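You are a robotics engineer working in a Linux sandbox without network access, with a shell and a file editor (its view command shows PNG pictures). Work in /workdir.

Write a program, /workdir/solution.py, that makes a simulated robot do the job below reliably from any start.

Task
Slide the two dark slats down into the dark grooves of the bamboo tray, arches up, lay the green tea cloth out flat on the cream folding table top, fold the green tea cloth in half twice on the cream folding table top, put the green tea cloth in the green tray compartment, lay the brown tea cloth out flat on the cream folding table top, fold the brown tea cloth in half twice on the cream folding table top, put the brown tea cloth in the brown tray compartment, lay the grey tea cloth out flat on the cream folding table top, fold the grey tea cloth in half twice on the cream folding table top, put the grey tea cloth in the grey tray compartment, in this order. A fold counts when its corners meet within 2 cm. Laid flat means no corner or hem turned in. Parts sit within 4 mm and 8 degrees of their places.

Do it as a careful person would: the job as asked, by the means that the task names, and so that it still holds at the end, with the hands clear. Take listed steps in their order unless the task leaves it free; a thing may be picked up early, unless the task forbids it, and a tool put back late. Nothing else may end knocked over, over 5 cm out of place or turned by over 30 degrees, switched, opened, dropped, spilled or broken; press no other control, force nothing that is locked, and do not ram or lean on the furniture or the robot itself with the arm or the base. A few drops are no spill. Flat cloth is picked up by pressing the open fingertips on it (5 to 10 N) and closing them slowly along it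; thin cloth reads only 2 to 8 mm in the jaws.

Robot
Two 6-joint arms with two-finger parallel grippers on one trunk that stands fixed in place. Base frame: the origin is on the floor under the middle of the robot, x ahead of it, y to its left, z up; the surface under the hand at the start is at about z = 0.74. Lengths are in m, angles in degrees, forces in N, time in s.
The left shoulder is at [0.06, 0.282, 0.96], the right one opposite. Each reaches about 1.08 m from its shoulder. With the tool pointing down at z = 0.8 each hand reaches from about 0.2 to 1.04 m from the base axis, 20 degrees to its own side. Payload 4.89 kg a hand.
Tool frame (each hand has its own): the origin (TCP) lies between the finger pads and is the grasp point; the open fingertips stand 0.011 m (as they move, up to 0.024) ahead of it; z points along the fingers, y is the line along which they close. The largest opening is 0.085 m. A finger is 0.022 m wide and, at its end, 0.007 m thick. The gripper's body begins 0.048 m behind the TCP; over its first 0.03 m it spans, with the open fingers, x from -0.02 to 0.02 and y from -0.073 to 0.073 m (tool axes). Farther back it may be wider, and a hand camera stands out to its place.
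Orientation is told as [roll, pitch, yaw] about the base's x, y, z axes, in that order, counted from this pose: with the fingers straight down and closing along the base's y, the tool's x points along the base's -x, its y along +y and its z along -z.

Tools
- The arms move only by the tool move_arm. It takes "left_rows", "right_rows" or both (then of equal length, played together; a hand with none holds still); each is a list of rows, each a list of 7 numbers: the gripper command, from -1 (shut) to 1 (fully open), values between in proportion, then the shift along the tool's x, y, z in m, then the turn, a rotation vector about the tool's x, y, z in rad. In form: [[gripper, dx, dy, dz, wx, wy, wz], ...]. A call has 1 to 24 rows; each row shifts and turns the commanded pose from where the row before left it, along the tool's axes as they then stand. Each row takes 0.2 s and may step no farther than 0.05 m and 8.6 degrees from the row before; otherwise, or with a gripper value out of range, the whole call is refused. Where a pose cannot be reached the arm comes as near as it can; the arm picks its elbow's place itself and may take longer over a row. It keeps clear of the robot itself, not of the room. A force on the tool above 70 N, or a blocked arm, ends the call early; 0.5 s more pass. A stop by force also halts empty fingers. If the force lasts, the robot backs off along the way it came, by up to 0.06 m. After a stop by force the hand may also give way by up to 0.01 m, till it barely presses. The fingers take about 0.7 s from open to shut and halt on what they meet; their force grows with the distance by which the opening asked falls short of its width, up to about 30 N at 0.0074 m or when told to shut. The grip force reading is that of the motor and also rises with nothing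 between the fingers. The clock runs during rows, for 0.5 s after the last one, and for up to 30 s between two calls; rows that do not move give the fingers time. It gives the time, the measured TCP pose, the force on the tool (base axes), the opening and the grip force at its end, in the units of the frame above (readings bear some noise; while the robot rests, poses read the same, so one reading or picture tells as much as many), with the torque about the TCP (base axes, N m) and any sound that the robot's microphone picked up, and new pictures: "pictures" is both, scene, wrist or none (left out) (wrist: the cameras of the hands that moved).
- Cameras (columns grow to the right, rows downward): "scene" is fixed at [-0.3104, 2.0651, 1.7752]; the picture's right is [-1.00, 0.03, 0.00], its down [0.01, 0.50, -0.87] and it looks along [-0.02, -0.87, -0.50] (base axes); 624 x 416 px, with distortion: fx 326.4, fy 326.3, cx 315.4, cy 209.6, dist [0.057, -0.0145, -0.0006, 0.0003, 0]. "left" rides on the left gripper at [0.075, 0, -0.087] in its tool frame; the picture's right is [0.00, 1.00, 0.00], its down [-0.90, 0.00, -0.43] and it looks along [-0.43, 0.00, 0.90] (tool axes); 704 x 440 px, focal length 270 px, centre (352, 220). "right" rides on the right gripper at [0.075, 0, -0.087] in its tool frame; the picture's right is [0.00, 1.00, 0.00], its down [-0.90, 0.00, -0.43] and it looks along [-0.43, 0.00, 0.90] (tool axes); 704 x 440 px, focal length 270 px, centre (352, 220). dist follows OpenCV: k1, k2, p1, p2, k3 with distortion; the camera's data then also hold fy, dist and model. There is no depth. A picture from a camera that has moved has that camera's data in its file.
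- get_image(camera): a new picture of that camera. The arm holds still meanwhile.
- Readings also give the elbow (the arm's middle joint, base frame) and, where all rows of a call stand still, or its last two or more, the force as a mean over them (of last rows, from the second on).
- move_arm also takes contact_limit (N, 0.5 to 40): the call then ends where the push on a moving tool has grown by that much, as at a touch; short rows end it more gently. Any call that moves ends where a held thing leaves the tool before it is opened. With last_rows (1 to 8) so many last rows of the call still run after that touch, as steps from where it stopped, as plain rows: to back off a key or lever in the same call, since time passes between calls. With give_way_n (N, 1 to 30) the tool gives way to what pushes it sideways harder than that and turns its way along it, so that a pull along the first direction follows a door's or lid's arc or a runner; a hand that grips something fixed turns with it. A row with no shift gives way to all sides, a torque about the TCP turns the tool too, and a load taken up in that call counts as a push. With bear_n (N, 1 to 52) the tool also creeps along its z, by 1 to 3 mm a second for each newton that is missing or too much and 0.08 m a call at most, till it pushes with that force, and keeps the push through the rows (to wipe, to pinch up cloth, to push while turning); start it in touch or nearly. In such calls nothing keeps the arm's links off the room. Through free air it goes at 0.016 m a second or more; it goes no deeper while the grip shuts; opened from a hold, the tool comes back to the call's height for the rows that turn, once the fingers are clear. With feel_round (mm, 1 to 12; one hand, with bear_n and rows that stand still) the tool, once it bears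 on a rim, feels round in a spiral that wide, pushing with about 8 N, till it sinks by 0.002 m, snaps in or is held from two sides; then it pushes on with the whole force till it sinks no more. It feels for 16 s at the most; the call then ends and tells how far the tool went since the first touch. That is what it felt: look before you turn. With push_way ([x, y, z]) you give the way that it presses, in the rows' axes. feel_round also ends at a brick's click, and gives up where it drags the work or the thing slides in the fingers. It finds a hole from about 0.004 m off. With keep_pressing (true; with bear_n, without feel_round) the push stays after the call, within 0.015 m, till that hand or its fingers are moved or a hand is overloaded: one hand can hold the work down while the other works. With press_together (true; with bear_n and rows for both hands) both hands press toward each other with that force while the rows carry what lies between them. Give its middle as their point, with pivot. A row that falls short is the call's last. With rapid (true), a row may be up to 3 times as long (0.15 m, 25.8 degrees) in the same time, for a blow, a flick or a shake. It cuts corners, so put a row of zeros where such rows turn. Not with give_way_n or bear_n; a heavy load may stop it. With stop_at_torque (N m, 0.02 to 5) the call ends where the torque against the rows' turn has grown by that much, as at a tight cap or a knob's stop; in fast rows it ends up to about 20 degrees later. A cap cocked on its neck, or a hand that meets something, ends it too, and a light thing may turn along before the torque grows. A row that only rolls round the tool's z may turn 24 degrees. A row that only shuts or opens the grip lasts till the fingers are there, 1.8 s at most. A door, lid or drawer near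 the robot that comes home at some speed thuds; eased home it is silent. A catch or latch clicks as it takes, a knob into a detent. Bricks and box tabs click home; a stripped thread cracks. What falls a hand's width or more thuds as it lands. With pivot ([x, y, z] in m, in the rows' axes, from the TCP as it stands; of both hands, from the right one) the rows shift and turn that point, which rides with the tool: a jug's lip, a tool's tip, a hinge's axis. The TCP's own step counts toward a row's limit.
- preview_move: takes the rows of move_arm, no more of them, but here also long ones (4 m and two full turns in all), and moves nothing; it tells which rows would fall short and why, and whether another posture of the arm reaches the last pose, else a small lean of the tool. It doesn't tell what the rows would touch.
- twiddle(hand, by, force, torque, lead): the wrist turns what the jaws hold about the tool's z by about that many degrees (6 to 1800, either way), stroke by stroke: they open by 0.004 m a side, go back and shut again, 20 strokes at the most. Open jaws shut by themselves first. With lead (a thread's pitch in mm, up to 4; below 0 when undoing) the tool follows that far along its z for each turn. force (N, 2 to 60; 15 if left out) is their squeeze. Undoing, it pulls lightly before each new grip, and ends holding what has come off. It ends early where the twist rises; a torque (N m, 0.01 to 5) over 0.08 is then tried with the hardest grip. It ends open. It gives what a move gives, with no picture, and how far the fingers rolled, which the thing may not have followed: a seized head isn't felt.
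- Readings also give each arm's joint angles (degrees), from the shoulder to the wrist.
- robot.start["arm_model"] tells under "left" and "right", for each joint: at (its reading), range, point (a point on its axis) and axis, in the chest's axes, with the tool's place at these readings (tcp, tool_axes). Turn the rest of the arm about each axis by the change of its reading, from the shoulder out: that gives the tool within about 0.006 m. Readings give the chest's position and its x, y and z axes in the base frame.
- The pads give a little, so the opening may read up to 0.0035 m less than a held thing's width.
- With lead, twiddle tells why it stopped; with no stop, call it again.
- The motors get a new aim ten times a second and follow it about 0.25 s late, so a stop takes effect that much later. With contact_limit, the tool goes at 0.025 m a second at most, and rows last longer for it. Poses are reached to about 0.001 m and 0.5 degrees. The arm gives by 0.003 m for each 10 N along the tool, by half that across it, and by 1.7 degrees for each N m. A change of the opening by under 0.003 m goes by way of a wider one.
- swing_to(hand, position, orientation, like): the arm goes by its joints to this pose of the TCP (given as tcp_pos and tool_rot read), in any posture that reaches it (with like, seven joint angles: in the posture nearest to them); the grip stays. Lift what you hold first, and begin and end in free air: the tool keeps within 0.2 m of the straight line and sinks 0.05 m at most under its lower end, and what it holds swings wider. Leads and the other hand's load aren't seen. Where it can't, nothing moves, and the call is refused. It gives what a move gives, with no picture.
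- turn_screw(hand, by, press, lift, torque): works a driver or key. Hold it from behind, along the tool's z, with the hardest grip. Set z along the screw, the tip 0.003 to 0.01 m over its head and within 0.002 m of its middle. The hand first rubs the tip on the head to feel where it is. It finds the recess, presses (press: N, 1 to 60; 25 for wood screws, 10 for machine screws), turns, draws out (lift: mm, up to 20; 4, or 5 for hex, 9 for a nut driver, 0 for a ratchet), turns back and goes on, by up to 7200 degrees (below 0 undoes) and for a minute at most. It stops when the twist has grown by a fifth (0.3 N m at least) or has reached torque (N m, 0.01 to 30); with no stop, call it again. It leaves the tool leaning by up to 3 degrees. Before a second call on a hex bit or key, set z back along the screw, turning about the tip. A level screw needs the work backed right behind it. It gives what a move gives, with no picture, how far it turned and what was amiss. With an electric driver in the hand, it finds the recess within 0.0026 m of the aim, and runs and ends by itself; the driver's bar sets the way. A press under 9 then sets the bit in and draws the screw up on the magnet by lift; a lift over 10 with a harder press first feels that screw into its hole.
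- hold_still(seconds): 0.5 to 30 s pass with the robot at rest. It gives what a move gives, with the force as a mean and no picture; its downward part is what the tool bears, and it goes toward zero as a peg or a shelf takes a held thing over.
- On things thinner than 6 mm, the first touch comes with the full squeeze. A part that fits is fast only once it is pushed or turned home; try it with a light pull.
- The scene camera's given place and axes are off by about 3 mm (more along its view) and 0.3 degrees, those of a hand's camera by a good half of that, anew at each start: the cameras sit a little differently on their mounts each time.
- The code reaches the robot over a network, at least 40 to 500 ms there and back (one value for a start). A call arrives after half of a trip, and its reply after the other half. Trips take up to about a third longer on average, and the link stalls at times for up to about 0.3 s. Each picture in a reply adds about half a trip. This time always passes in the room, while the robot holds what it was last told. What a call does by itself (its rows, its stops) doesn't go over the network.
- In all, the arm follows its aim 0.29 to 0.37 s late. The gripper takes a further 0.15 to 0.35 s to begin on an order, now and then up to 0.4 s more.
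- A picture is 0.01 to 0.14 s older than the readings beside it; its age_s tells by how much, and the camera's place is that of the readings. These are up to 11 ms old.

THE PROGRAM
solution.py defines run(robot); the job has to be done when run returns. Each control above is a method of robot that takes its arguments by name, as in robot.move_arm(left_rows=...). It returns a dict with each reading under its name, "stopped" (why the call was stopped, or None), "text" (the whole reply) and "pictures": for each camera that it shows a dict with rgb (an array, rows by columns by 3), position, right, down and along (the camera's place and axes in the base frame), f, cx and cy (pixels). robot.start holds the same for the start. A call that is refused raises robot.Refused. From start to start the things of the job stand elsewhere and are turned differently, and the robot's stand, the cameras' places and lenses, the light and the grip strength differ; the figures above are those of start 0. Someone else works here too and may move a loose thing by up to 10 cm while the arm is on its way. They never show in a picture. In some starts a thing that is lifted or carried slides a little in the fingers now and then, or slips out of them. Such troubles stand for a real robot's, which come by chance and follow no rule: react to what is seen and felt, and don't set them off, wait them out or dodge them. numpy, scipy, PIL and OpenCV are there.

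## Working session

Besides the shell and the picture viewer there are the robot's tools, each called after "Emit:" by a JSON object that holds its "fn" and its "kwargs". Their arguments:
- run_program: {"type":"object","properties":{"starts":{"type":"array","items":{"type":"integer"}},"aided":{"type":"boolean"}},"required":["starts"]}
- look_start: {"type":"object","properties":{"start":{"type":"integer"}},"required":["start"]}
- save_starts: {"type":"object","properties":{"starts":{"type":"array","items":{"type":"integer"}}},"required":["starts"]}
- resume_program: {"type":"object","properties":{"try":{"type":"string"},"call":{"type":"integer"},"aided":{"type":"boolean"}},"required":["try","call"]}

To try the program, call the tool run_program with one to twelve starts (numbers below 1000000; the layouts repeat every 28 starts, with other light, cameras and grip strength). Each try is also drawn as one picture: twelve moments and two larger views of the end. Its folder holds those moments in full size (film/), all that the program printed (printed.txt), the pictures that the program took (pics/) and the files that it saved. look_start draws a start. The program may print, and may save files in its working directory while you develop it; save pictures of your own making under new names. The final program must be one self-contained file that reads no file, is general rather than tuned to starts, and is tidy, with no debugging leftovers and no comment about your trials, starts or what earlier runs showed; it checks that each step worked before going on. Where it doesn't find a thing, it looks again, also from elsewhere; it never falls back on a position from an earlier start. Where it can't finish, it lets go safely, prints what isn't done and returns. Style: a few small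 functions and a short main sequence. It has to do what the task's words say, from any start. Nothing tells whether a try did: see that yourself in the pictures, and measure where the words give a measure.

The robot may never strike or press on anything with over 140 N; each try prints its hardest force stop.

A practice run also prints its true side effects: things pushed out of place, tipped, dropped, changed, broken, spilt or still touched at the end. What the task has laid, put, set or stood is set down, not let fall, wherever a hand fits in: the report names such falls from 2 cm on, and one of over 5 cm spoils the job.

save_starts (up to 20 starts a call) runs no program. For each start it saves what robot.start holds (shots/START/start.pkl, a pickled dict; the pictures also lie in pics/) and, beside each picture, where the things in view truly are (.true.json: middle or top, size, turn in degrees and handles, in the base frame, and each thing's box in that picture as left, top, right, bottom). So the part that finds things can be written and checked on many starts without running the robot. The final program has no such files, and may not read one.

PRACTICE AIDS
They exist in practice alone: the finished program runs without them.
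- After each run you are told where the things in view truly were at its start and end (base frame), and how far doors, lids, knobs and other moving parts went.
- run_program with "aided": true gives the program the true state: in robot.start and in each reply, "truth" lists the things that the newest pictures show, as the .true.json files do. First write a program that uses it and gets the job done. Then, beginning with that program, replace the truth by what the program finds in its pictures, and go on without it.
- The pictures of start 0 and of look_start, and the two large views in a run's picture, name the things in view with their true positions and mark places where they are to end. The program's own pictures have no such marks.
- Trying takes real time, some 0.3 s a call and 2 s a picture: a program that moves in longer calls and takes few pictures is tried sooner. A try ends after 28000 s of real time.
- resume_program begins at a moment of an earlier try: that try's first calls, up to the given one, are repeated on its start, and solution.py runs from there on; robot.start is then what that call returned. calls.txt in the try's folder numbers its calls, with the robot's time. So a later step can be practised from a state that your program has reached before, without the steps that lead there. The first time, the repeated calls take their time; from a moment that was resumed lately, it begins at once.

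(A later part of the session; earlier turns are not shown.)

Emit:
{"fn": "run_program", "kwargs": {"starts": [225,226,227,228,229,230,231,232,233,234,235,236], "aided": true}}

```text
start 225: the program ran to its end; ended at 813 s after 410 calls; force stops 0; side effects: none; picture: runs/020_start225/film.png
truly, at the start (base frame, m): bamboo tray middle [0.577, -0.172, 0.756], turned -134.0 degrees; dark slat middle [0.336, 0.093, 0.761], turned -137.0 degrees; dark slat middle [0.376, 0.045, 0.765], turned -135.0 degrees; green tea cloth middle [0.625, 0.111, 0.758]; cream folding table top top [0.922, 0.223, 0.74], turned -135.0 degrees; green tray compartment top [0.458, -0.057, 0.747], turned -134.0 degrees; brown tea cloth middle [0.766, 0.008, 0.758]; brown tray compartment top [0.577, -0.172, 0.747], turned -134.0 degrees; grey tea cloth middle [0.905, -0.088, 0.761]; grey tray compartment top [0.695, -0.287, 0.747], turned -134.0 degrees; narrow basket middle [0.763, 0.013, 0.757], turned -126.0 degrees
truly, at the end (base frame, m): bamboo tray middle [0.577, -0.172, 0.756], turned -134.0 degrees; dark slat middle [0.336, 0.093, 0.761], turned -137.0 degrees; dark slat middle [0.635, -0.229, 0.768], turned -134.0 degrees; green tea cloth middle [0.461, -0.05, 0.753]; cream folding table top top [0.922, 0.223, 0.74], turned -135.0 degrees; green tray compartment top [0.458, -0.057, 0.747], turned -134.0 degrees; brown tea cloth middle [0.661, 0.07, 0.747]; brown tray compartment top [0.577, -0.172, 0.747], turned -134.0 degrees; grey tea cloth middle [1.061, 0.206, 0.761]; grey tray compartment top [0.695, -0.287, 0.747], turned -134.0 degrees
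a slat does not go into its grooves
Cap()

start 226: the program ran to its end; ended at 792 s after 436 calls; force stops 0; side effects: none; picture: runs/020_start226/film.png
truly, at the start (base frame, m): bamboo tray middle [0.608, -0.208, 0.756], turned -135.0 degrees; dark slat middle [0.383, 0.038, 0.765], turned -135.0 degrees; dark slat middle [0.412, 0.01, 0.765], turned -135.0 degrees; green tea cloth middle [0.646, 0.032, 0.758]; cream folding table top top [0.957, 0.188, 0.74], turned -135.0 degrees; green tray compartment top [0.491, -0.092, 0.747], turned -135.0 degrees; brown tea cloth middle [0.784, -0.073, 0.758]; brown tray compartment top [0.608, -0.208, 0.747], turned -135.0 degrees; grey tea cloth middle [0.922, -0.172, 0.761]; grey tray compartment top [0.725, -0.325, 0.747], turned -135.0 degrees; narrow basket middle [0.781, -0.068, 0.757], turned -127.0 degrees
truly, at the end (base frame, m): bamboo tray middle [0.658, -0.253, 0.758], turned -135.0 degrees; dark slat middle [0.717, -0.312, 0.77], turned -135.0 degrees; dark slat middle [0.468, -0.066, 0.742], turned -135.0 degrees; green tea cloth middle [0.722, 0.076, 0.746]; cream folding table top top [0.957, 0.188, 0.74], turned -135.0 degrees; green tray compartment top [0.542, -0.136, 0.751], turned -135.0 degrees; brown tea cloth middle [0.977, 0.289, 0.758]; brown tray compartment top [0.658, -0.253, 0.749], turned -135.0 degrees; grey tea cloth middle [1.098, 0.171, 0.761]; grey tray compartment top [0.774, -0.371, 0.748], turned -135.0 degrees
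a slat does not go into its grooves
Cap()

start 227: the program ran to its end; ended at 798 s after 414 calls; force stops 0; side effects: none; picture: runs/020_start227/film.png
truly, at the start (base frame, m): bamboo tray middle [0.628, -0.225, 0.756], turned 45.0 degrees; dark slat middle [0.448, -0.021, 0.761], turned -135.0 degrees; dark slat middle [0.412, 0.01, 0.765], turned -135.0 degrees; green tea cloth middle [0.734, 0.107, 0.758]; cream folding table top top [0.957, 0.188, 0.74], turned -135.0 degrees; green tray compartment top [0.745, -0.341, 0.747], turned 45.0 degrees; brown tea cloth middle [0.847, -0.025, 0.758]; brown tray compartment top [0.628, -0.225, 0.747], turned 45.0 degrees; grey tea cloth middle [0.961, -0.15, 0.761]; grey tray compartment top [0.51, -0.109, 0.747], turned 45.0 degrees; narrow basket middle [0.846, -0.019, 0.757], turned -139.0 degrees
truly, at the end (base frame, m): bamboo tray middle [0.628, -0.224, 0.756], turned 45.0 degrees; dark slat middle [0.687, -0.281, 0.768], turned -135.0 degrees; dark slat middle [0.57, -0.165, 0.768], turned -135.0 degrees; green tea cloth middle [0.686, 0.189, 0.748]; cream folding table top top [0.957, 0.188, 0.74], turned -135.0 degrees; green tray compartment top [0.746, -0.339, 0.747], turned 45.0 degrees; brown tea cloth middle [0.974, 0.295, 0.758]; brown tray compartment top [0.628, -0.224, 0.747], turned 45.0 degrees; grey tea cloth middle [1.097, 0.179, 0.761]; grey tray compartment top [0.51, -0.108, 0.747], turned 45.0 degrees
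Cap()

start 228: the program ran to its end; ended at 781 s after 408 calls; force stops 0; side effects: none; picture: runs/020_start228/film.png
truly, at the start (base frame, m): bamboo tray middle [0.655, -0.245, 0.756], turned -136.0 degrees; dark slat middle [0.419, 0.003, 0.765], turned -135.0 degrees; dark slat middle [0.447, -0.025, 0.765], turned -135.0 degrees; green tea cloth middle [0.692, 0.057, 0.758]; cream folding table top top [0.992, 0.152, 0.74], turned -135.0 degrees; green tray compartment top [0.54, -0.127, 0.747], turned -136.0 degrees; brown tea cloth middle [0.803, -0.077, 0.758]; brown tray compartment top [0.655, -0.245, 0.747], turned -136.0 degrees; grey tea cloth middle [0.914, -0.205, 0.761]; grey tray compartment top [0.769, -0.364, 0.747], turned -136.0 degrees; narrow basket middle [0.801, -0.071, 0.757], turned -140.0 degrees
truly, at the end (base frame, m): bamboo tray middle [0.682, -0.273, 0.756], turned -136.0 degrees; dark slat middle [0.739, -0.333, 0.768], turned -137.0 degrees; dark slat middle [0.626, -0.214, 0.768], turned -136.0 degrees; green tea cloth middle [0.706, 0.16, 0.756]; cream folding table top top [0.992, 0.152, 0.74], turned -135.0 degrees; green tray compartment top [0.568, -0.154, 0.747], turned -136.0 degrees; brown tea cloth middle [1.011, 0.255, 0.758]; brown tray compartment top [0.682, -0.273, 0.747], turned -136.0 degrees; grey tea cloth middle [1.132, 0.138, 0.761]; grey tray compartment top [0.795, -0.393, 0.747], turned -136.0 degrees
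Cap()

start 229: the program ran to its end; ended at 801 s after 356 calls; force stops 0; side effects: none; picture: runs/020_start229/film.png
truly, at the start (base frame, m): bamboo tray middle [0.683, -0.207, 0.756], turned -135.0 degrees; dark slat middle [0.442, 0.061, 0.761], turned -137.0 degrees; dark slat middle [0.482, 0.01, 0.765], turned -135.0 degrees; green tea cloth middle [0.715, 0.19, 0.758]; cream folding table top top [1.028, 0.188, 0.74], turned -135.0 degrees; green tray compartment top [0.566, -0.091, 0.747], turned -135.0 degrees; brown tea cloth middle [0.825, 0.055, 0.758]; brown tray compartment top [0.683, -0.207, 0.747], turned -135.0 degrees; grey tea cloth middle [0.936, -0.073, 0.761]; grey tray compartment top [0.8, -0.323, 0.747], turned -135.0 degrees; narrow basket middle [0.824, 0.061, 0.757], turned -140.0 degrees
truly, at the end (base frame, m): bamboo tray middle [0.683, -0.207, 0.756], turned -135.0 degrees; dark slat middle [0.442, 0.061, 0.761], turned -137.0 degrees; dark slat middle [0.482, 0.01, 0.765], turned -135.0 degrees; green tea cloth middle [0.566, -0.092, 0.752]; cream folding table top top [1.028, 0.188, 0.74], turned -135.0 degrees; green tray compartment top [0.566, -0.091, 0.747], turned -135.0 degrees; brown tea cloth middle [0.761, 0.137, 0.75]; brown tray compartment top [0.683, -0.207, 0.747], turned -135.0 degrees; grey tea cloth middle [1.166, 0.17, 0.761]; grey tray compartment top [0.8, -0.323, 0.747], turned -135.0 degrees
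Cap()

start 230: the program ran to its end; ended at 735 s after 367 calls; force stops 0; side effects: none; picture: runs/020_start230/film.png
truly, at the start (base frame, m): bamboo tray middle [0.647, -0.238, 0.756], turned -136.0 degrees; dark slat middle [0.39, 0.009, 0.761], turned -136.0 degrees; dark slat middle [0.447, -0.025, 0.765], turned -135.0 degrees; green tea cloth middle [0.593, 0.088, 0.758]; cream folding table top top [0.992, 0.152, 0.74], turned -135.0 degrees; green tray compartment top [0.532, -0.12, 0.747], turned -136.0 degrees; brown tea cloth middle [0.723, -0.027, 0.758]; brown tray compartment top [0.647, -0.238, 0.747], turned -136.0 degrees; grey tea cloth middle [0.853, -0.136, 0.761]; grey tray compartment top [0.762, -0.356, 0.747], turned -136.0 degrees; narrow basket middle [0.721, -0.022, 0.757], turned -131.0 degrees
truly, at the end (base frame, m): bamboo tray middle [0.647, -0.238, 0.756], turned -136.0 degrees; dark slat middle [0.39, 0.009, 0.761], turned -136.0 degrees; dark slat middle [0.447, -0.025, 0.765], turned -135.0 degrees; green tea cloth middle [0.536, -0.117, 0.754]; green tray compartment top [0.532, -0.12, 0.747], turned -136.0 degrees; brown tea cloth middle [0.651, -0.241, 0.752]; brown tray compartment top [0.647, -0.238, 0.747], turned -136.0 degrees; grey tea cloth middle [1.128, 0.136, 0.761]; grey tray compartment top [0.762, -0.356, 0.747], turned -136.0 degrees; narrow basket middle [1.004, 0.259, 0.757], turned -135.0 degrees

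start 231: the program ran to its end; ended at 786 s after 352 calls; force stops 0; side effects: none; picture: runs/020_start231/film.png
truly, at the start (base frame, m): bamboo tray middle [0.634, -0.222, 0.756], turned -134.0 degrees; dark slat middle [0.419, 0.003, 0.765], turned -135.0 degrees; dark slat middle [0.455, -0.018, 0.765], turned -135.0 degrees; green tea cloth middle [0.781, 0.092, 0.758]; cream folding table top top [0.992, 0.152, 0.74], turned -135.0 degrees; green tray compartment top [0.516, -0.106, 0.747], turned -134.0 degrees; brown tea cloth middle [0.864, -0.061, 0.758]; brown tray compartment top [0.634, -0.222, 0.747], turned -134.0 degrees; grey tea cloth middle [0.95, -0.207, 0.761]; grey tray compartment top [0.752, -0.338, 0.747], turned -134.0 degrees; narrow basket middle [0.864, -0.055, 0.757], turned -151.0 degrees
truly, at the end (base frame, m): bamboo tray middle [0.634, -0.222, 0.756], turned -134.0 degrees; dark slat middle [0.419, 0.003, 0.765], turned -135.0 degrees; dark slat middle [0.455, -0.018, 0.765], turned -135.0 degrees; green tea cloth middle [0.708, 0.158, 0.752]; cream folding table top top [0.992, 0.152, 0.74], turned -135.0 degrees; green tray compartment top [0.516, -0.106, 0.747], turned -134.0 degrees; brown tea cloth middle [1.01, 0.26, 0.758]; brown tray compartment top [0.634, -0.222, 0.747], turned -134.0 degrees; grey tea cloth middle [1.132, 0.142, 0.761]; grey tray compartment top [0.752, -0.338, 0.747], turned -134.0 degrees
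Cap()

start 232: the program ran to its end; ended at 736 s after 304 calls; force stops 0; side effects: none; picture: runs/020_start232/film.png
truly, at the start (base frame, m): bamboo tray middle [0.649, -0.233, 0.756], turned -135.0 degrees; dark slat middle [0.419, 0.003, 0.765], turned -135.0 degrees; dark slat middle [0.447, -0.025, 0.765], turned -135.0 degrees; green tea cloth middle [0.709, 0.145, 0.758]; cream folding table top top [0.992, 0.152, 0.74], turned -135.0 degrees; green tray compartment top [0.532, -0.117, 0.747], turned -135.0 degrees; brown tea cloth middle [0.803, -0.002, 0.758]; brown tray compartment top [0.649, -0.233, 0.747], turned -135.0 degrees; grey tea cloth middle [0.898, -0.142, 0.761]; grey tray compartment top [0.766, -0.349, 0.747], turned -135.0 degrees; narrow basket middle [0.802, 0.004, 0.757], turned -147.0 degrees
truly, at the end (base frame, m): bamboo tray middle [0.649, -0.233, 0.756], turned -135.0 degrees; dark slat middle [0.419, 0.003, 0.765], turned -135.0 degrees; dark slat middle [0.447, -0.025, 0.765], turned -135.0 degrees; green tea cloth middle [0.531, -0.119, 0.757]; cream folding table top top [0.992, 0.152, 0.74], turned -135.0 degrees; green tray compartment top [0.532, -0.117, 0.747], turned -135.0 degrees; brown tea cloth middle [1.011, 0.261, 0.758]; brown tray compartment top [0.649, -0.233, 0.747], turned -135.0 degrees; grey tea cloth middle [1.133, 0.143, 0.761]; grey tray compartment top [0.766, -0.349, 0.747], turned -135.0 degrees; narrow basket middle [1.009, 0.266, 0.757], turned -135.0 degrees

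start 233: the program ran to its end; ended at 860 s after 425 calls; force stops 0; side effects: none; picture: runs/020_start233/film.png
truly, at the start (base frame, m): bamboo tray middle [0.658, -0.169, 0.756], turned -135.0 degrees; dark slat middle [0.397, 0.09, 0.761], turned -134.0 degrees; dark slat middle [0.461, 0.024, 0.761], turned -137.0 degrees; green tea cloth middle [0.705, 0.09, 0.758]; cream folding table top top [0.992, 0.223, 0.74], turned -135.0 degrees; green tray compartment top [0.542, -0.053, 0.747], turned -135.0 degrees; brown tea cloth middle [0.819, -0.043, 0.758]; brown tray compartment top [0.658, -0.169, 0.747], turned -135.0 degrees; grey tea cloth middle [0.932, -0.168, 0.761]; grey tray compartment top [0.775, -0.286, 0.747], turned -135.0 degrees; narrow basket middle [0.817, -0.037, 0.757], turned -139.0 degrees
truly, at the end (base frame, m): bamboo tray middle [0.658, -0.169, 0.756], turned -135.0 degrees; dark slat middle [0.397, 0.09, 0.761], turned -134.0 degrees; dark slat middle [0.461, 0.024, 0.761], turned -137.0 degrees; green tea cloth middle [0.543, -0.054, 0.753]; cream folding table top top [0.992, 0.223, 0.74], turned -135.0 degrees; green tray compartment top [0.542, -0.053, 0.747], turned -135.0 degrees; brown tea cloth middle [0.66, -0.169, 0.755]; brown tray compartment top [0.658, -0.169, 0.747], turned -135.0 degrees; grey tea cloth middle [1.135, 0.214, 0.761]; grey tray compartment top [0.775, -0.286, 0.747], turned -135.0 degrees; narrow basket middle [1.012, 0.338, 0.757], turned -135.0 degrees

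start 234: the program ran to its end; ended at 805 s after 343 calls; force stops 0; side effects: none; picture: runs/020_start234/film.png
truly, at the start (base frame, m): bamboo tray middle [0.633, -0.227, 0.756], turned -136.0 degrees; dark slat middle [0.419, 0.003, 0.765], turned -135.0 degrees; dark slat middle [0.447, -0.025, 0.765], turned -135.0 degrees; green tea cloth middle [0.675, 0.103, 0.758]; cream folding table top top [0.992, 0.152, 0.74], turned -135.0 degrees; green tray compartment top [0.518, -0.109, 0.747], turned -136.0 degrees; brown tea cloth middle [0.821, 0.008, 0.758]; brown tray compartment top [0.633, -0.227, 0.747], turned -136.0 degrees; grey tea cloth middle [0.965, -0.08, 0.761]; grey tray compartment top [0.748, -0.345, 0.747], turned -136.0 degrees; narrow basket middle [0.818, 0.013, 0.757], turned -123.0 degrees
truly, at the end (base frame, m): bamboo tray middle [0.633, -0.227, 0.756], turned -136.0 degrees; dark slat middle [0.419, 0.003, 0.765], turned -135.0 degrees; dark slat middle [0.447, -0.025, 0.765], turned -135.0 degrees; green tea cloth middle [0.52, -0.099, 0.753]; cream folding table top top [0.992, 0.152, 0.74], turned -135.0 degrees; green tray compartment top [0.518, -0.109, 0.747], turned -136.0 degrees; brown tea cloth middle [0.636, -0.221, 0.753]; brown tray compartment top [0.633, -0.227, 0.747], turned -136.0 degrees; grey tea cloth middle [0.695, 0.079, 0.744]; grey tray compartment top [0.748, -0.345, 0.747], turned -136.0 degrees
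Cap()

start 235: the program ran to its end; ended at 782 s after 376 calls; force stops 0; side effects: none; picture: runs/020_start235/film.png
truly, at the start (base frame, m): bamboo tray middle [0.591, -0.171, 0.756], turned -135.0 degrees; dark slat middle [0.348, 0.074, 0.765], turned -135.0 degrees; dark slat middle [0.376, 0.045, 0.765], turned -135.0 degrees; green tea cloth middle [0.623, 0.243, 0.758]; cream folding table top top [0.922, 0.223, 0.74], turned -135.0 degrees; green tray compartment top [0.475, -0.055, 0.747], turned -135.0 degrees; brown tea cloth middle [0.72, 0.098, 0.758]; brown tray compartment top [0.591, -0.171, 0.747], turned -135.0 degrees; grey tea cloth middle [0.818, -0.04, 0.761]; grey tray compartment top [0.708, -0.288, 0.747], turned -135.0 degrees; narrow basket middle [0.719, 0.104, 0.757], turned -146.0 degrees
truly, at the end (base frame, m): bamboo tray middle [0.591, -0.171, 0.756], turned -135.0 degrees; dark slat middle [0.348, 0.074, 0.765], turned -135.0 degrees; dark slat middle [0.376, 0.045, 0.765], turned -135.0 degrees; green tea cloth middle [0.664, 0.185, 0.753]; cream folding table top top [0.922, 0.223, 0.74], turned -135.0 degrees; green tray compartment top [0.475, -0.055, 0.747], turned -135.0 degrees; brown tea cloth middle [0.945, 0.331, 0.758]; brown tray compartment top [0.591, -0.171, 0.747], turned -135.0 degrees; grey tea cloth middle [1.066, 0.213, 0.761]; grey tray compartment top [0.708, -0.288, 0.747], turned -135.0 degrees
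Cap()

start 236: the program ran to its end; ended at 692 s after 312 calls; force stops 0; side effects: none; picture: runs/020_start236/film.png
truly, at the start (base frame, m): bamboo tray middle [0.615, -0.194, 0.756], turned -135.0 degrees; dark slat middle [0.383, 0.038, 0.765], turned -135.0 degrees; dark slat middle [0.412, 0.01, 0.765], turned -135.0 degrees; green tea cloth middle [0.692, 0.138, 0.758]; cream folding table top top [0.957, 0.188, 0.74], turned -135.0 degrees; green tray compartment top [0.499, -0.077, 0.747], turned -135.0 degrees; brown tea cloth middle [0.815, 0.015, 0.758]; brown tray compartment top [0.615, -0.194, 0.747], turned -135.0 degrees; grey tea cloth middle [0.939, -0.101, 0.761]; grey tray compartment top [0.732, -0.31, 0.747], turned -135.0 degrees; narrow basket middle [0.813, 0.021, 0.757], turned -134.0 degrees
truly, at the end (base frame, m): bamboo tray middle [0.615, -0.194, 0.756], turned -135.0 degrees; dark slat middle [0.383, 0.038, 0.765], turned -135.0 degrees; dark slat middle [0.412, 0.01, 0.765], turned -135.0 degrees; green tea cloth middle [0.506, -0.079, 0.753]; cream folding table top top [0.957, 0.188, 0.74], turned -135.0 degrees; green tray compartment top [0.499, -0.077, 0.747], turned -135.0 degrees; brown tea cloth middle [0.622, -0.187, 0.752]; brown tray compartment top [0.615, -0.194, 0.747], turned -135.0 degrees; grey tea cloth middle [1.103, 0.176, 0.761]; grey tray compartment top [0.732, -0.31, 0.747], turned -135.0 degrees; narrow basket middle [0.98, 0.3, 0.757], turned -135.0 degrees
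```

```bash
cd /workdir; ls; ls dev; ls runs | tail -15; wc -l dev/p*.py dev/dbg.py dev/e16.py
```

```text
__pycache__
brief.py
build.sh
dev
dev_bak8
dev_bak9
fake.py
fake2.py
faketest.py
ks.py
lib.py
lst.py
off.py
old
pics
pk.py
reach.py
runs
seq.py
sheet.py
shots
slog.py
solution.py
start0
sub.py
summ.py
t1.py
v
zoom.py
dbg.py
e1.py
e10.py
e11.py
e12.py
e13.py
e14.py
e15.py
e16.py
e2.py
e3.py
e4.py
e5.py
e6.py
e7.py
e8.py
e9.py
lib0.py
old_p4.py
p0_motion.py
p1_view.py
p1b_survey.py
p1c_slats.py
p2_scene.py
p3_clothsee.py
p4_cloth.py
p5_fold.py
p6_main.py
019_start222
019_start223
019_start224
020_start225
020_start226
020_start227
020_start228
020_start229
020_start230
020_start231
020_start232
020_start233
020_start234
020_start235
020_start236
  222 dev/p0_motion.py
  154 dev/p1_view.py
   93 dev/p1b_survey.py
  195 dev/p1c_slats.py
  128 dev/p2_scene.py
   78 dev/p3_clothsee.py
  367 dev/p4_cloth.py
  136 dev/p5_fold.py
   46 dev/p6_main.py
   55 dev/dbg.py
   30 dev/e16.py
 1504 total
```

```bash
cd /workdir; cat dev/p5_fold.py; cat dev/p6_main.py; cat dev/e16.py; cat dev/dbg.py
```

```text
# ---------------------------------------------------------------- folding

def is_rectangle(cloth, angle, size):
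    """Whether the layers lie on each other so that they fill a rectangle of that size."""
    if cloth.outline is None:
        return False
    box, corners = cloth.corners(angle)
    sides = np.array([dist(corners[k].xy, corners[k - 1].xy) for k in range(4)])
    log('rect?', (box.size * 1000).round(), (sides * 1000).round(), round(box.angle), cloth.area / box.size.prod())  #dbg
    return np.all(np.abs(box.size - size) < 0.028) and cloth.area > 0.77 * box.size.prod()


def set_down(arms, paths, way, lean, style=0):
    """Lays the hanging cloth down along the paths with the fingers trailing, and draws them off it forward."""
    lean = (lean, 15, 43)[style]
    if style:
        low = (0.002, -0.002)[style - 1] - 0.003 * (style == 1 and LAYERS == 2)
        paths = {hand: path[:3] + [shifted(path[-1], -0.04 * way, 0.03), shifted(path[-1], -0.018 * way, 0.005), raised(path[-1], low)]
                 for hand, path in paths.items()}
    paths = {hand: [leaning(p, -lean * way * min(1, k / 3)) for k, p in enumerate(path)] for hand, path in paths.items()}
    if not lay(arms, paths) or len(holding(arms, paths)) < len(paths):
        return False
    if style == 0:
        let_go(arms, paths, 0.018)
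        return arms.move({hand: [shifted(path[-1], 0.015 * way, 0.02)] for hand, path in paths.items()}, step=0.01)
    gap = (0.024, 0.014)[style - 1]
    across = np.r_[way * np.cos(np.radians(lean)), -np.sin(np.radians(lean)), 0, 0, 0] * gap / 2 * (1, -1)[style - 1]
    arms.play({hand: [path[-1] + across * k for k in ((0, 0, 0.3, 0.7, 1), (0.3, 0.7, 1, 1, 1))[style - 1]] for hand, path in paths.items()},
              dict.fromkeys(paths, gap))
    return arms.move({hand: [shifted(arms.aim[hand], 0.04 * way), shifted(arms.aim[hand], 0.05 * way, 0.02)] for hand in paths}, step=0.008)


def double(arms, scene, goals, way, reach, force, gap=PINCH):
    """Lifts the cloth by the line between the two poses till both halves hang, and lays it down that far that way."""
    if len(pinch(arms, goals, gap=gap, force=force)) == 2:
        middle = np.mean([p[:2] for p in goals.values()], 0)
        goals = {hand: shifted(p, 0.0015 * unit(middle - p[:2])) for hand, p in goals.items()}
        paths = {hand: lay_path(shifted(p, reach * way, 0.006), way, 0.11, 0.05) for hand, p in goals.items()}
        if arms.move({hand: [raised(p, 0.13)] for hand, p in goals.items()}, step=0.03) and set_down(arms, paths, way, 30, STYLE):
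            return True
    put_down(arms, scene)
    return False


def fold_first(arms, scene, cloth):
    """Doubles the flat cloth between the middles of its left and right hems; gives the strip if it is neat."""
    corners = cloth.corners(scene.spot.angle)[1]
    hems = {'right': cloth.arc(corners[0], corners[3]), 'left': cloth.arc(corners[1], corners[2])}
    middles = {hand: hem[np.argmin(np.abs(np.linalg.norm(hem - hem[0], axis=1) - np.linalg.norm(hem - hem[-1], axis=1)))]
               for hand, hem in hems.items()}
    along = unit(middles['left'] - middles['right'])
    goals = edge_poses(scene, {'right': middles['right'] + 0.014 * along, 'left': middles['left'] - 0.014 * along})
    if goals: draw(cloth.plan.name, cloth, list(goals.values()))  #dbg
    reach = 0.085 - scene.spot.local(middles['right'])[1]
    globals()['LAYERS'] = 2  #dbg
    if not goals:
        lift_by_one(arms, scene, cloth, cloth.sharp_points())
    elif double(arms, scene, goals, heading(bearing(along) + 90), reach, 7):
        strip = look_at_cloth(arms, scene, scene.spot.place(0.02, 0.03), 0.36)
        side_photo(arms, scene, strip)  #dbg
        return strip if is_rectangle(strip, scene.spot.angle, (SIDE, SIDE / 2)) else None


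def fold_second(arms, scene, strip):
    """Doubles the strip across its middle, with the hands leaning apart; gives the square if it is neat."""
    box, corners = strip.corners(scene.spot.angle)
    front, back = (corners[0].xy + corners[1].xy) / 2, (corners[2].xy + corners[3].xy) / 2
    line = Box((front + back) / 2, bearing(corners[1].xy + corners[2].xy - corners[0].xy - corners[3].xy), box.size)
    globals()['LAYERS'] = 4  #dbg
    row = line.place(OFFSET, np.arange(-0.1, 0.1, 0.001))
    row = row[strip.plan.at(strip.depth, row) > 0.009]
    for lean in range(6, 40, 2):
        goals = {'right': tilted(row[5], line.angle + 90, 0), 'left': tilted(row[-1], line.angle - 90, lean)}
        if room_between(goals, PINCH) > 0.017:
            break
    draw(strip.plan.name, strip, list(goals.values())); log('room', lean, [reaches(h, p) for h, p in goals.items()])  #dbg
    if double(arms, scene, goals, -line.axes[0], scene.spot.local(line.centre)[0] + (0.06, 0.04, 0.0)[STYLE], 10, GAP):
        return look_at_square(arms, scene)


def look_at_square(arms, scene):
    square = look_at_cloth(arms, scene, scene.spot.place(0.01, 0.03), 0.28)
    side_photo(arms, scene, square)  #dbg
    return square if is_rectangle(square, scene.spot.angle, (SIDE / 2, SIDE / 2)) else None


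def take_folded(arms, scene, square):
    """Pins the folded cloth with one finger and scoops up its last fold with the other; True if all layers are held."""
    arms.travel({'left': scene.park['left']})
    sight_tray(arms, scene, scene.places[scene.colour])
    for _ in range(3):
        arms.travel({'left': scene.park['left']})
        box = box_round(square.outline, scene.spot.angle)
        row = box.place(np.arange(-0.1, 0.1, 0.001), 0)
        edge = row[square.plan.at(square.depth, row) > 0.0005][0]
        goal = pose(edge + (PINCH / 2 - 0.004) * box.axes[0], 0.003, box.angle - 90, 5 * box.axes[0])
        draw(square.plan.name, square, [goal])  #dbg
        approach(arms, {'right': goal}, PINCH)
        nip(arms, {'right': SCOOP * box.axes[0]}, PINCH, 8)
        if arms.width('right') > 2 * HOLDING:
            return arms.move({'right': [raised(arms.aim['right'], 0.15)]}, step=0.03)
        arms.move({'right': [raised(arms.aim['right'], -0.016)]})
        let_go(arms, ['right'])
        square = look_at_square(arms, scene)
        if not square:
            break
    return False


def put_in_tray(arms, scene):
    """Draws the hanging square over the tray's rim into its compartment."""
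    tray, along = scene.tray, scene.places[scene.colour]
    path = [pose(tray.place(across, along), height, tray.angle - 90) for across, height in
            ((0.125, 0.15), (0.08, 0.11), (0.025, 0.07), (-0.02, 0.038), (-0.037, 0.024), (-0.035, 0.016))]
    if not set_down(arms, {'right': path}, -tray.axes[0], 20):
        put_down(arms, scene)


def stripes(plan):
    ridges = cv2.morphologyEx(-plan.dark, cv2.MORPH_TOPHAT, disc(5))
    return opened(plan.seen & (ridges > 0.3) & ~plan.tint('bamboo'), 1)


def is_in_tray(arms, scene):
    """Whether the cloth lies within its compartment with its stripes straight and side by side."""
    room = Box(scene.tray.place(0, scene.places[scene.colour]), scene.tray.angle, (TRAY[0] - 0.012, PITCH - 0.015))
    plan = look(arms, 'right', room.centre, OVERHEAD, room.angle, 0.2, FLOOR)
    lines = stripes(plan) & room.holds(plan.xy)
    slope = np.gradient(cv2.GaussianBlur(lines * 1., (0, 0), 2))
    slope = slope[0] + 1j * slope[1]
    order = abs((slope ** 2).sum()) / max(1e-9, (abs(slope) ** 2).sum())
    spilt = opened(plan.tint(scene.colour) & room.holds(plan.xy, 0.04) & (np.abs(room.local(plan.xy)[..., 0]) > TRAY[0] / 2), 3)
    log(plan.name, 'intray', lines.sum(), order, spilt.sum())  #dbg
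    return lines.sum() > 400 and order > 0.75 and spilt.sum() < 50


# ---------------------------------------------------------------- the job

class Scene:
    """What has been found so far."""

    def __init__(self):
        self.basket = self.home = None


def put_away(arms, scene, colour):
    """Lays that cloth out, folds it twice and puts it in its compartment; what comes out untidy is done again."""
    scene.colour, scene.is_new = colour, True
    laid = None
    for _ in range(12):
        laid = fetch(arms, scene) if laid is None else []
        cloth = flatten(arms, scene, laid)
        if cloth is None:
            laid = None
            continue
        log('FLAT', arms.reply['time_s'])  #dbg
        strip = fold_first(arms, scene, cloth)
        square = strip and fold_second(arms, scene, strip)
        log('FOLDED', bool(strip), bool(square), arms.reply['time_s'])  #dbg
        if square and take_folded(arms, scene, square):
            put_in_tray(arms, scene)
            if is_in_tray(arms, scene):
                log('PLACED', arms.reply['time_s'])  #dbg
                return
            laid = None
    raise Trouble(f'the {colour} cloth does not come out neatly folded')


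def survey_table(arms, scene):
    """Finds the table and the basket, and draws the basket up beside the tray."""
    find_table(arms, scene)
    plan_work(scene)
    find_basket(arms, scene, scene.tray.place(0.25, 0.04))
    scene.home = scene.basket
    slide_basket(arms, scene, scene.near, 1, 0.1)


def put_basket_back(arms, scene):
    slide_basket(arms, scene, scene.near, -1, 0.13)
    slide_basket(arms, scene, scene.home, 1, 0.1)

ORDER = list(range(225, 237))

def run(robot):
    global set_slat, CAP, SCOOP, STYLE, OFFSET, GAP
    A = Arms(robot); sc = Scene(); n = ORDER.index(START()); real = set_slat; count = [0]
    CAP = 780; log(time.ctime())
    def tampered(arms, tray, along):
        count[0] += 1; here = arms.aim['right']; h = here[2] - TABLE_Z
        def drop(u, v, yaw, lean):
            p = pose(tray.place(u, v), h, tray.angle + yaw); arms.move({'right': [p]})
            if lean: arms.move({'right': [pose(p, 0.05, p[3], lean * heading(p[3] + 90))]})
            arms.grip(['right'], 0.03); arms.move({'right': [raised(arms.aim['right'], 0.06)]}); log('DROPPED'); return False
        if count[0] == 1: return drop(0, tray.local(here[:2])[1] - 0.008, 0, -30 if n % 2 else 30)
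        return real(arms, tray, along)
    set_slat = tampered
    find_tray(A, sc)
    try:
        if n < 4: seat_slats(A, sc)
    except Trouble as e:
        print(e); log('SLATFAIL')
    try:
        survey_table(A, sc)
        for k, colour in enumerate(COLOURS):
            STYLE = (n + k) % 3; GAP = (0.035, 0.05)[n // 3 % 2]; OFFSET = 0.01 * (STYLE == 0)
            log('VARIANT', STYLE, GAP)
            if A.reply['time_s'] < 680: put_away(A, sc, colour)
    except (Cap, Trouble) as e:
        log('END', repr(e)); print(repr(e))
    log(time.ctime())
import os, re, sys, time, pickle
np.set_printoptions(precision=3, suppress=True, linewidth=200)
_LOG = [None, 0]
def START(): return int(re.search(r'start(\d+)', os.getcwd()).group(1))
def log(*a):
    if _LOG[0] is None: _LOG[0] = open('log.txt', 'w', buffering=1)
    print(*[round(float(x), 3) if isinstance(x, (float, np.floating)) else x for x in a], file=_LOG[0])
def log_call(s, paths, rows, t0, s0):
    s.calls += 1
    m = f"  #{s.calls} t{s.reply['time_s']:.0f} n{len(list(rows.values())[0])} {s.reply['time_s']-s0:.1f}/{time.time()-t0:.0f}s"
    for h in paths:
        w = s.where(h); e = np.round((w[:3] - s.aim[h][:3]) * 1000).astype(int)
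        m += f" {h[0].upper()} {w[0]:.3f} {w[1]:.3f} h{w[2]-TABLE_Z:.3f} y{w[3]:.0f} l{np.hypot(*w[4:]):.0f}" + (f" e{e}" if abs(e).max() > 2 else '') + f" w{s.width(h)*1000:.1f}"
        if np.linalg.norm(s.force(h)) > 2: m += f" F{s.force(h)}"
    n = len(next(iter(paths.values())))
    room = min(room_between({h: paths[h][k] if h in paths else s.aim[h] for h in SHOULDER}, 0.04) for k in range(n))
    if room < 0.0: m += f' ROOM {room:.3f}'
    if s.reply['stopped']: m += ' STOP ' + s.reply['stopped'][11:100]
    log(m)
def keep(tag, **data):
    _LOG[1] += 1
    for v in data.values():
        if isinstance(v, dict) and 'rgb' in v: pass
    pickle.dump(data, open(f'k{_LOG[1]:03d}_{tag}.pkl', 'wb'))
    return f'k{_LOG[1]:03d}_{tag}'
def draw(name, cloth, marks=(), corners=()):
    pl = cloth.plan; im = pl.rgb * (205 / np.percentile(pl.rgb[pl.seen], 88)); im[~pl.seen] *= 0.6
    im = np.ascontiguousarray(np.clip(im, 0, 255).astype(np.uint8)[..., ::-1])
    P = lambda xy: tuple(int(v) for v in np.round((np.array(xy)[:2] - pl.origin) / pl.cell))
    if cloth.outline is not None:
        for p in cloth.outline[::4]: im[P(p)[1], P(p)[0]] = (0, 255, 255)
    for c in corners:
        col = (0, 0, 255) if c.score > 0.45 else (255, 0, 0)
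        cv2.putText(im, f'{min(c.score,.99):.2f}'[1:], P(c.xy + 0.022 * unit(c.xy - cloth.outline.mean(0)) + [-0.014, 0.005]), 0, 0.55, col, 2)
    for m in marks:
        if len(m) == 6:
            c = m[:2] - 0.011 * unit(m[4:]) * min(1, np.hypot(*m[4:]) / 10)
            for sg in (1, -1): q = c + sg * (PINCH / 2 + 0.0035) * heading(m[3] + 90); cv2.line(im, P(q - 0.011 * heading(m[3])), P(q + 0.011 * heading(m[3])), (255, 0, 255), 2)
        else: cv2.circle(im, P(m), 4, (255, 0, 255), 2)
    cv2.imwrite(name + '.jpg', im)
def truth(reply, name): return [x for x in reply['truth'] if x['name'] == name]
SCOOP = 0.5
STYLE, OFFSET, GAP, LAYERS = 0, 0., 0.035, 2
def side_photo(arms, scene, sq):
    if sq.outline is None: return
    box = box_round(sq.outline, 45); big = box.size[0] > 0.2
    if box.size[1] > 0.16: return
    arms.travel({'left': scene.park['left']})
    p = pose(box.place(-0.03 if big else 0.025, -box.size[1] / 2 + (0.005 if big else 0.02)), 0.04, box.angle + 90, 45 * box.axes[1])
    arms.travel({'right': p}, {'right': OPEN}, clear=0.08); arms.move({'right': [p]}, rest=1); log(keep('side', pic=arms.picture('right'), box=vars(box)))
    arms.travel({'right': pose(p, 0.12, p[3])})
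CAP = 1e9
class Cap(Exception): pass
def check_time(arms):
    if arms.reply['time_s'] > CAP: raise Cap()
```

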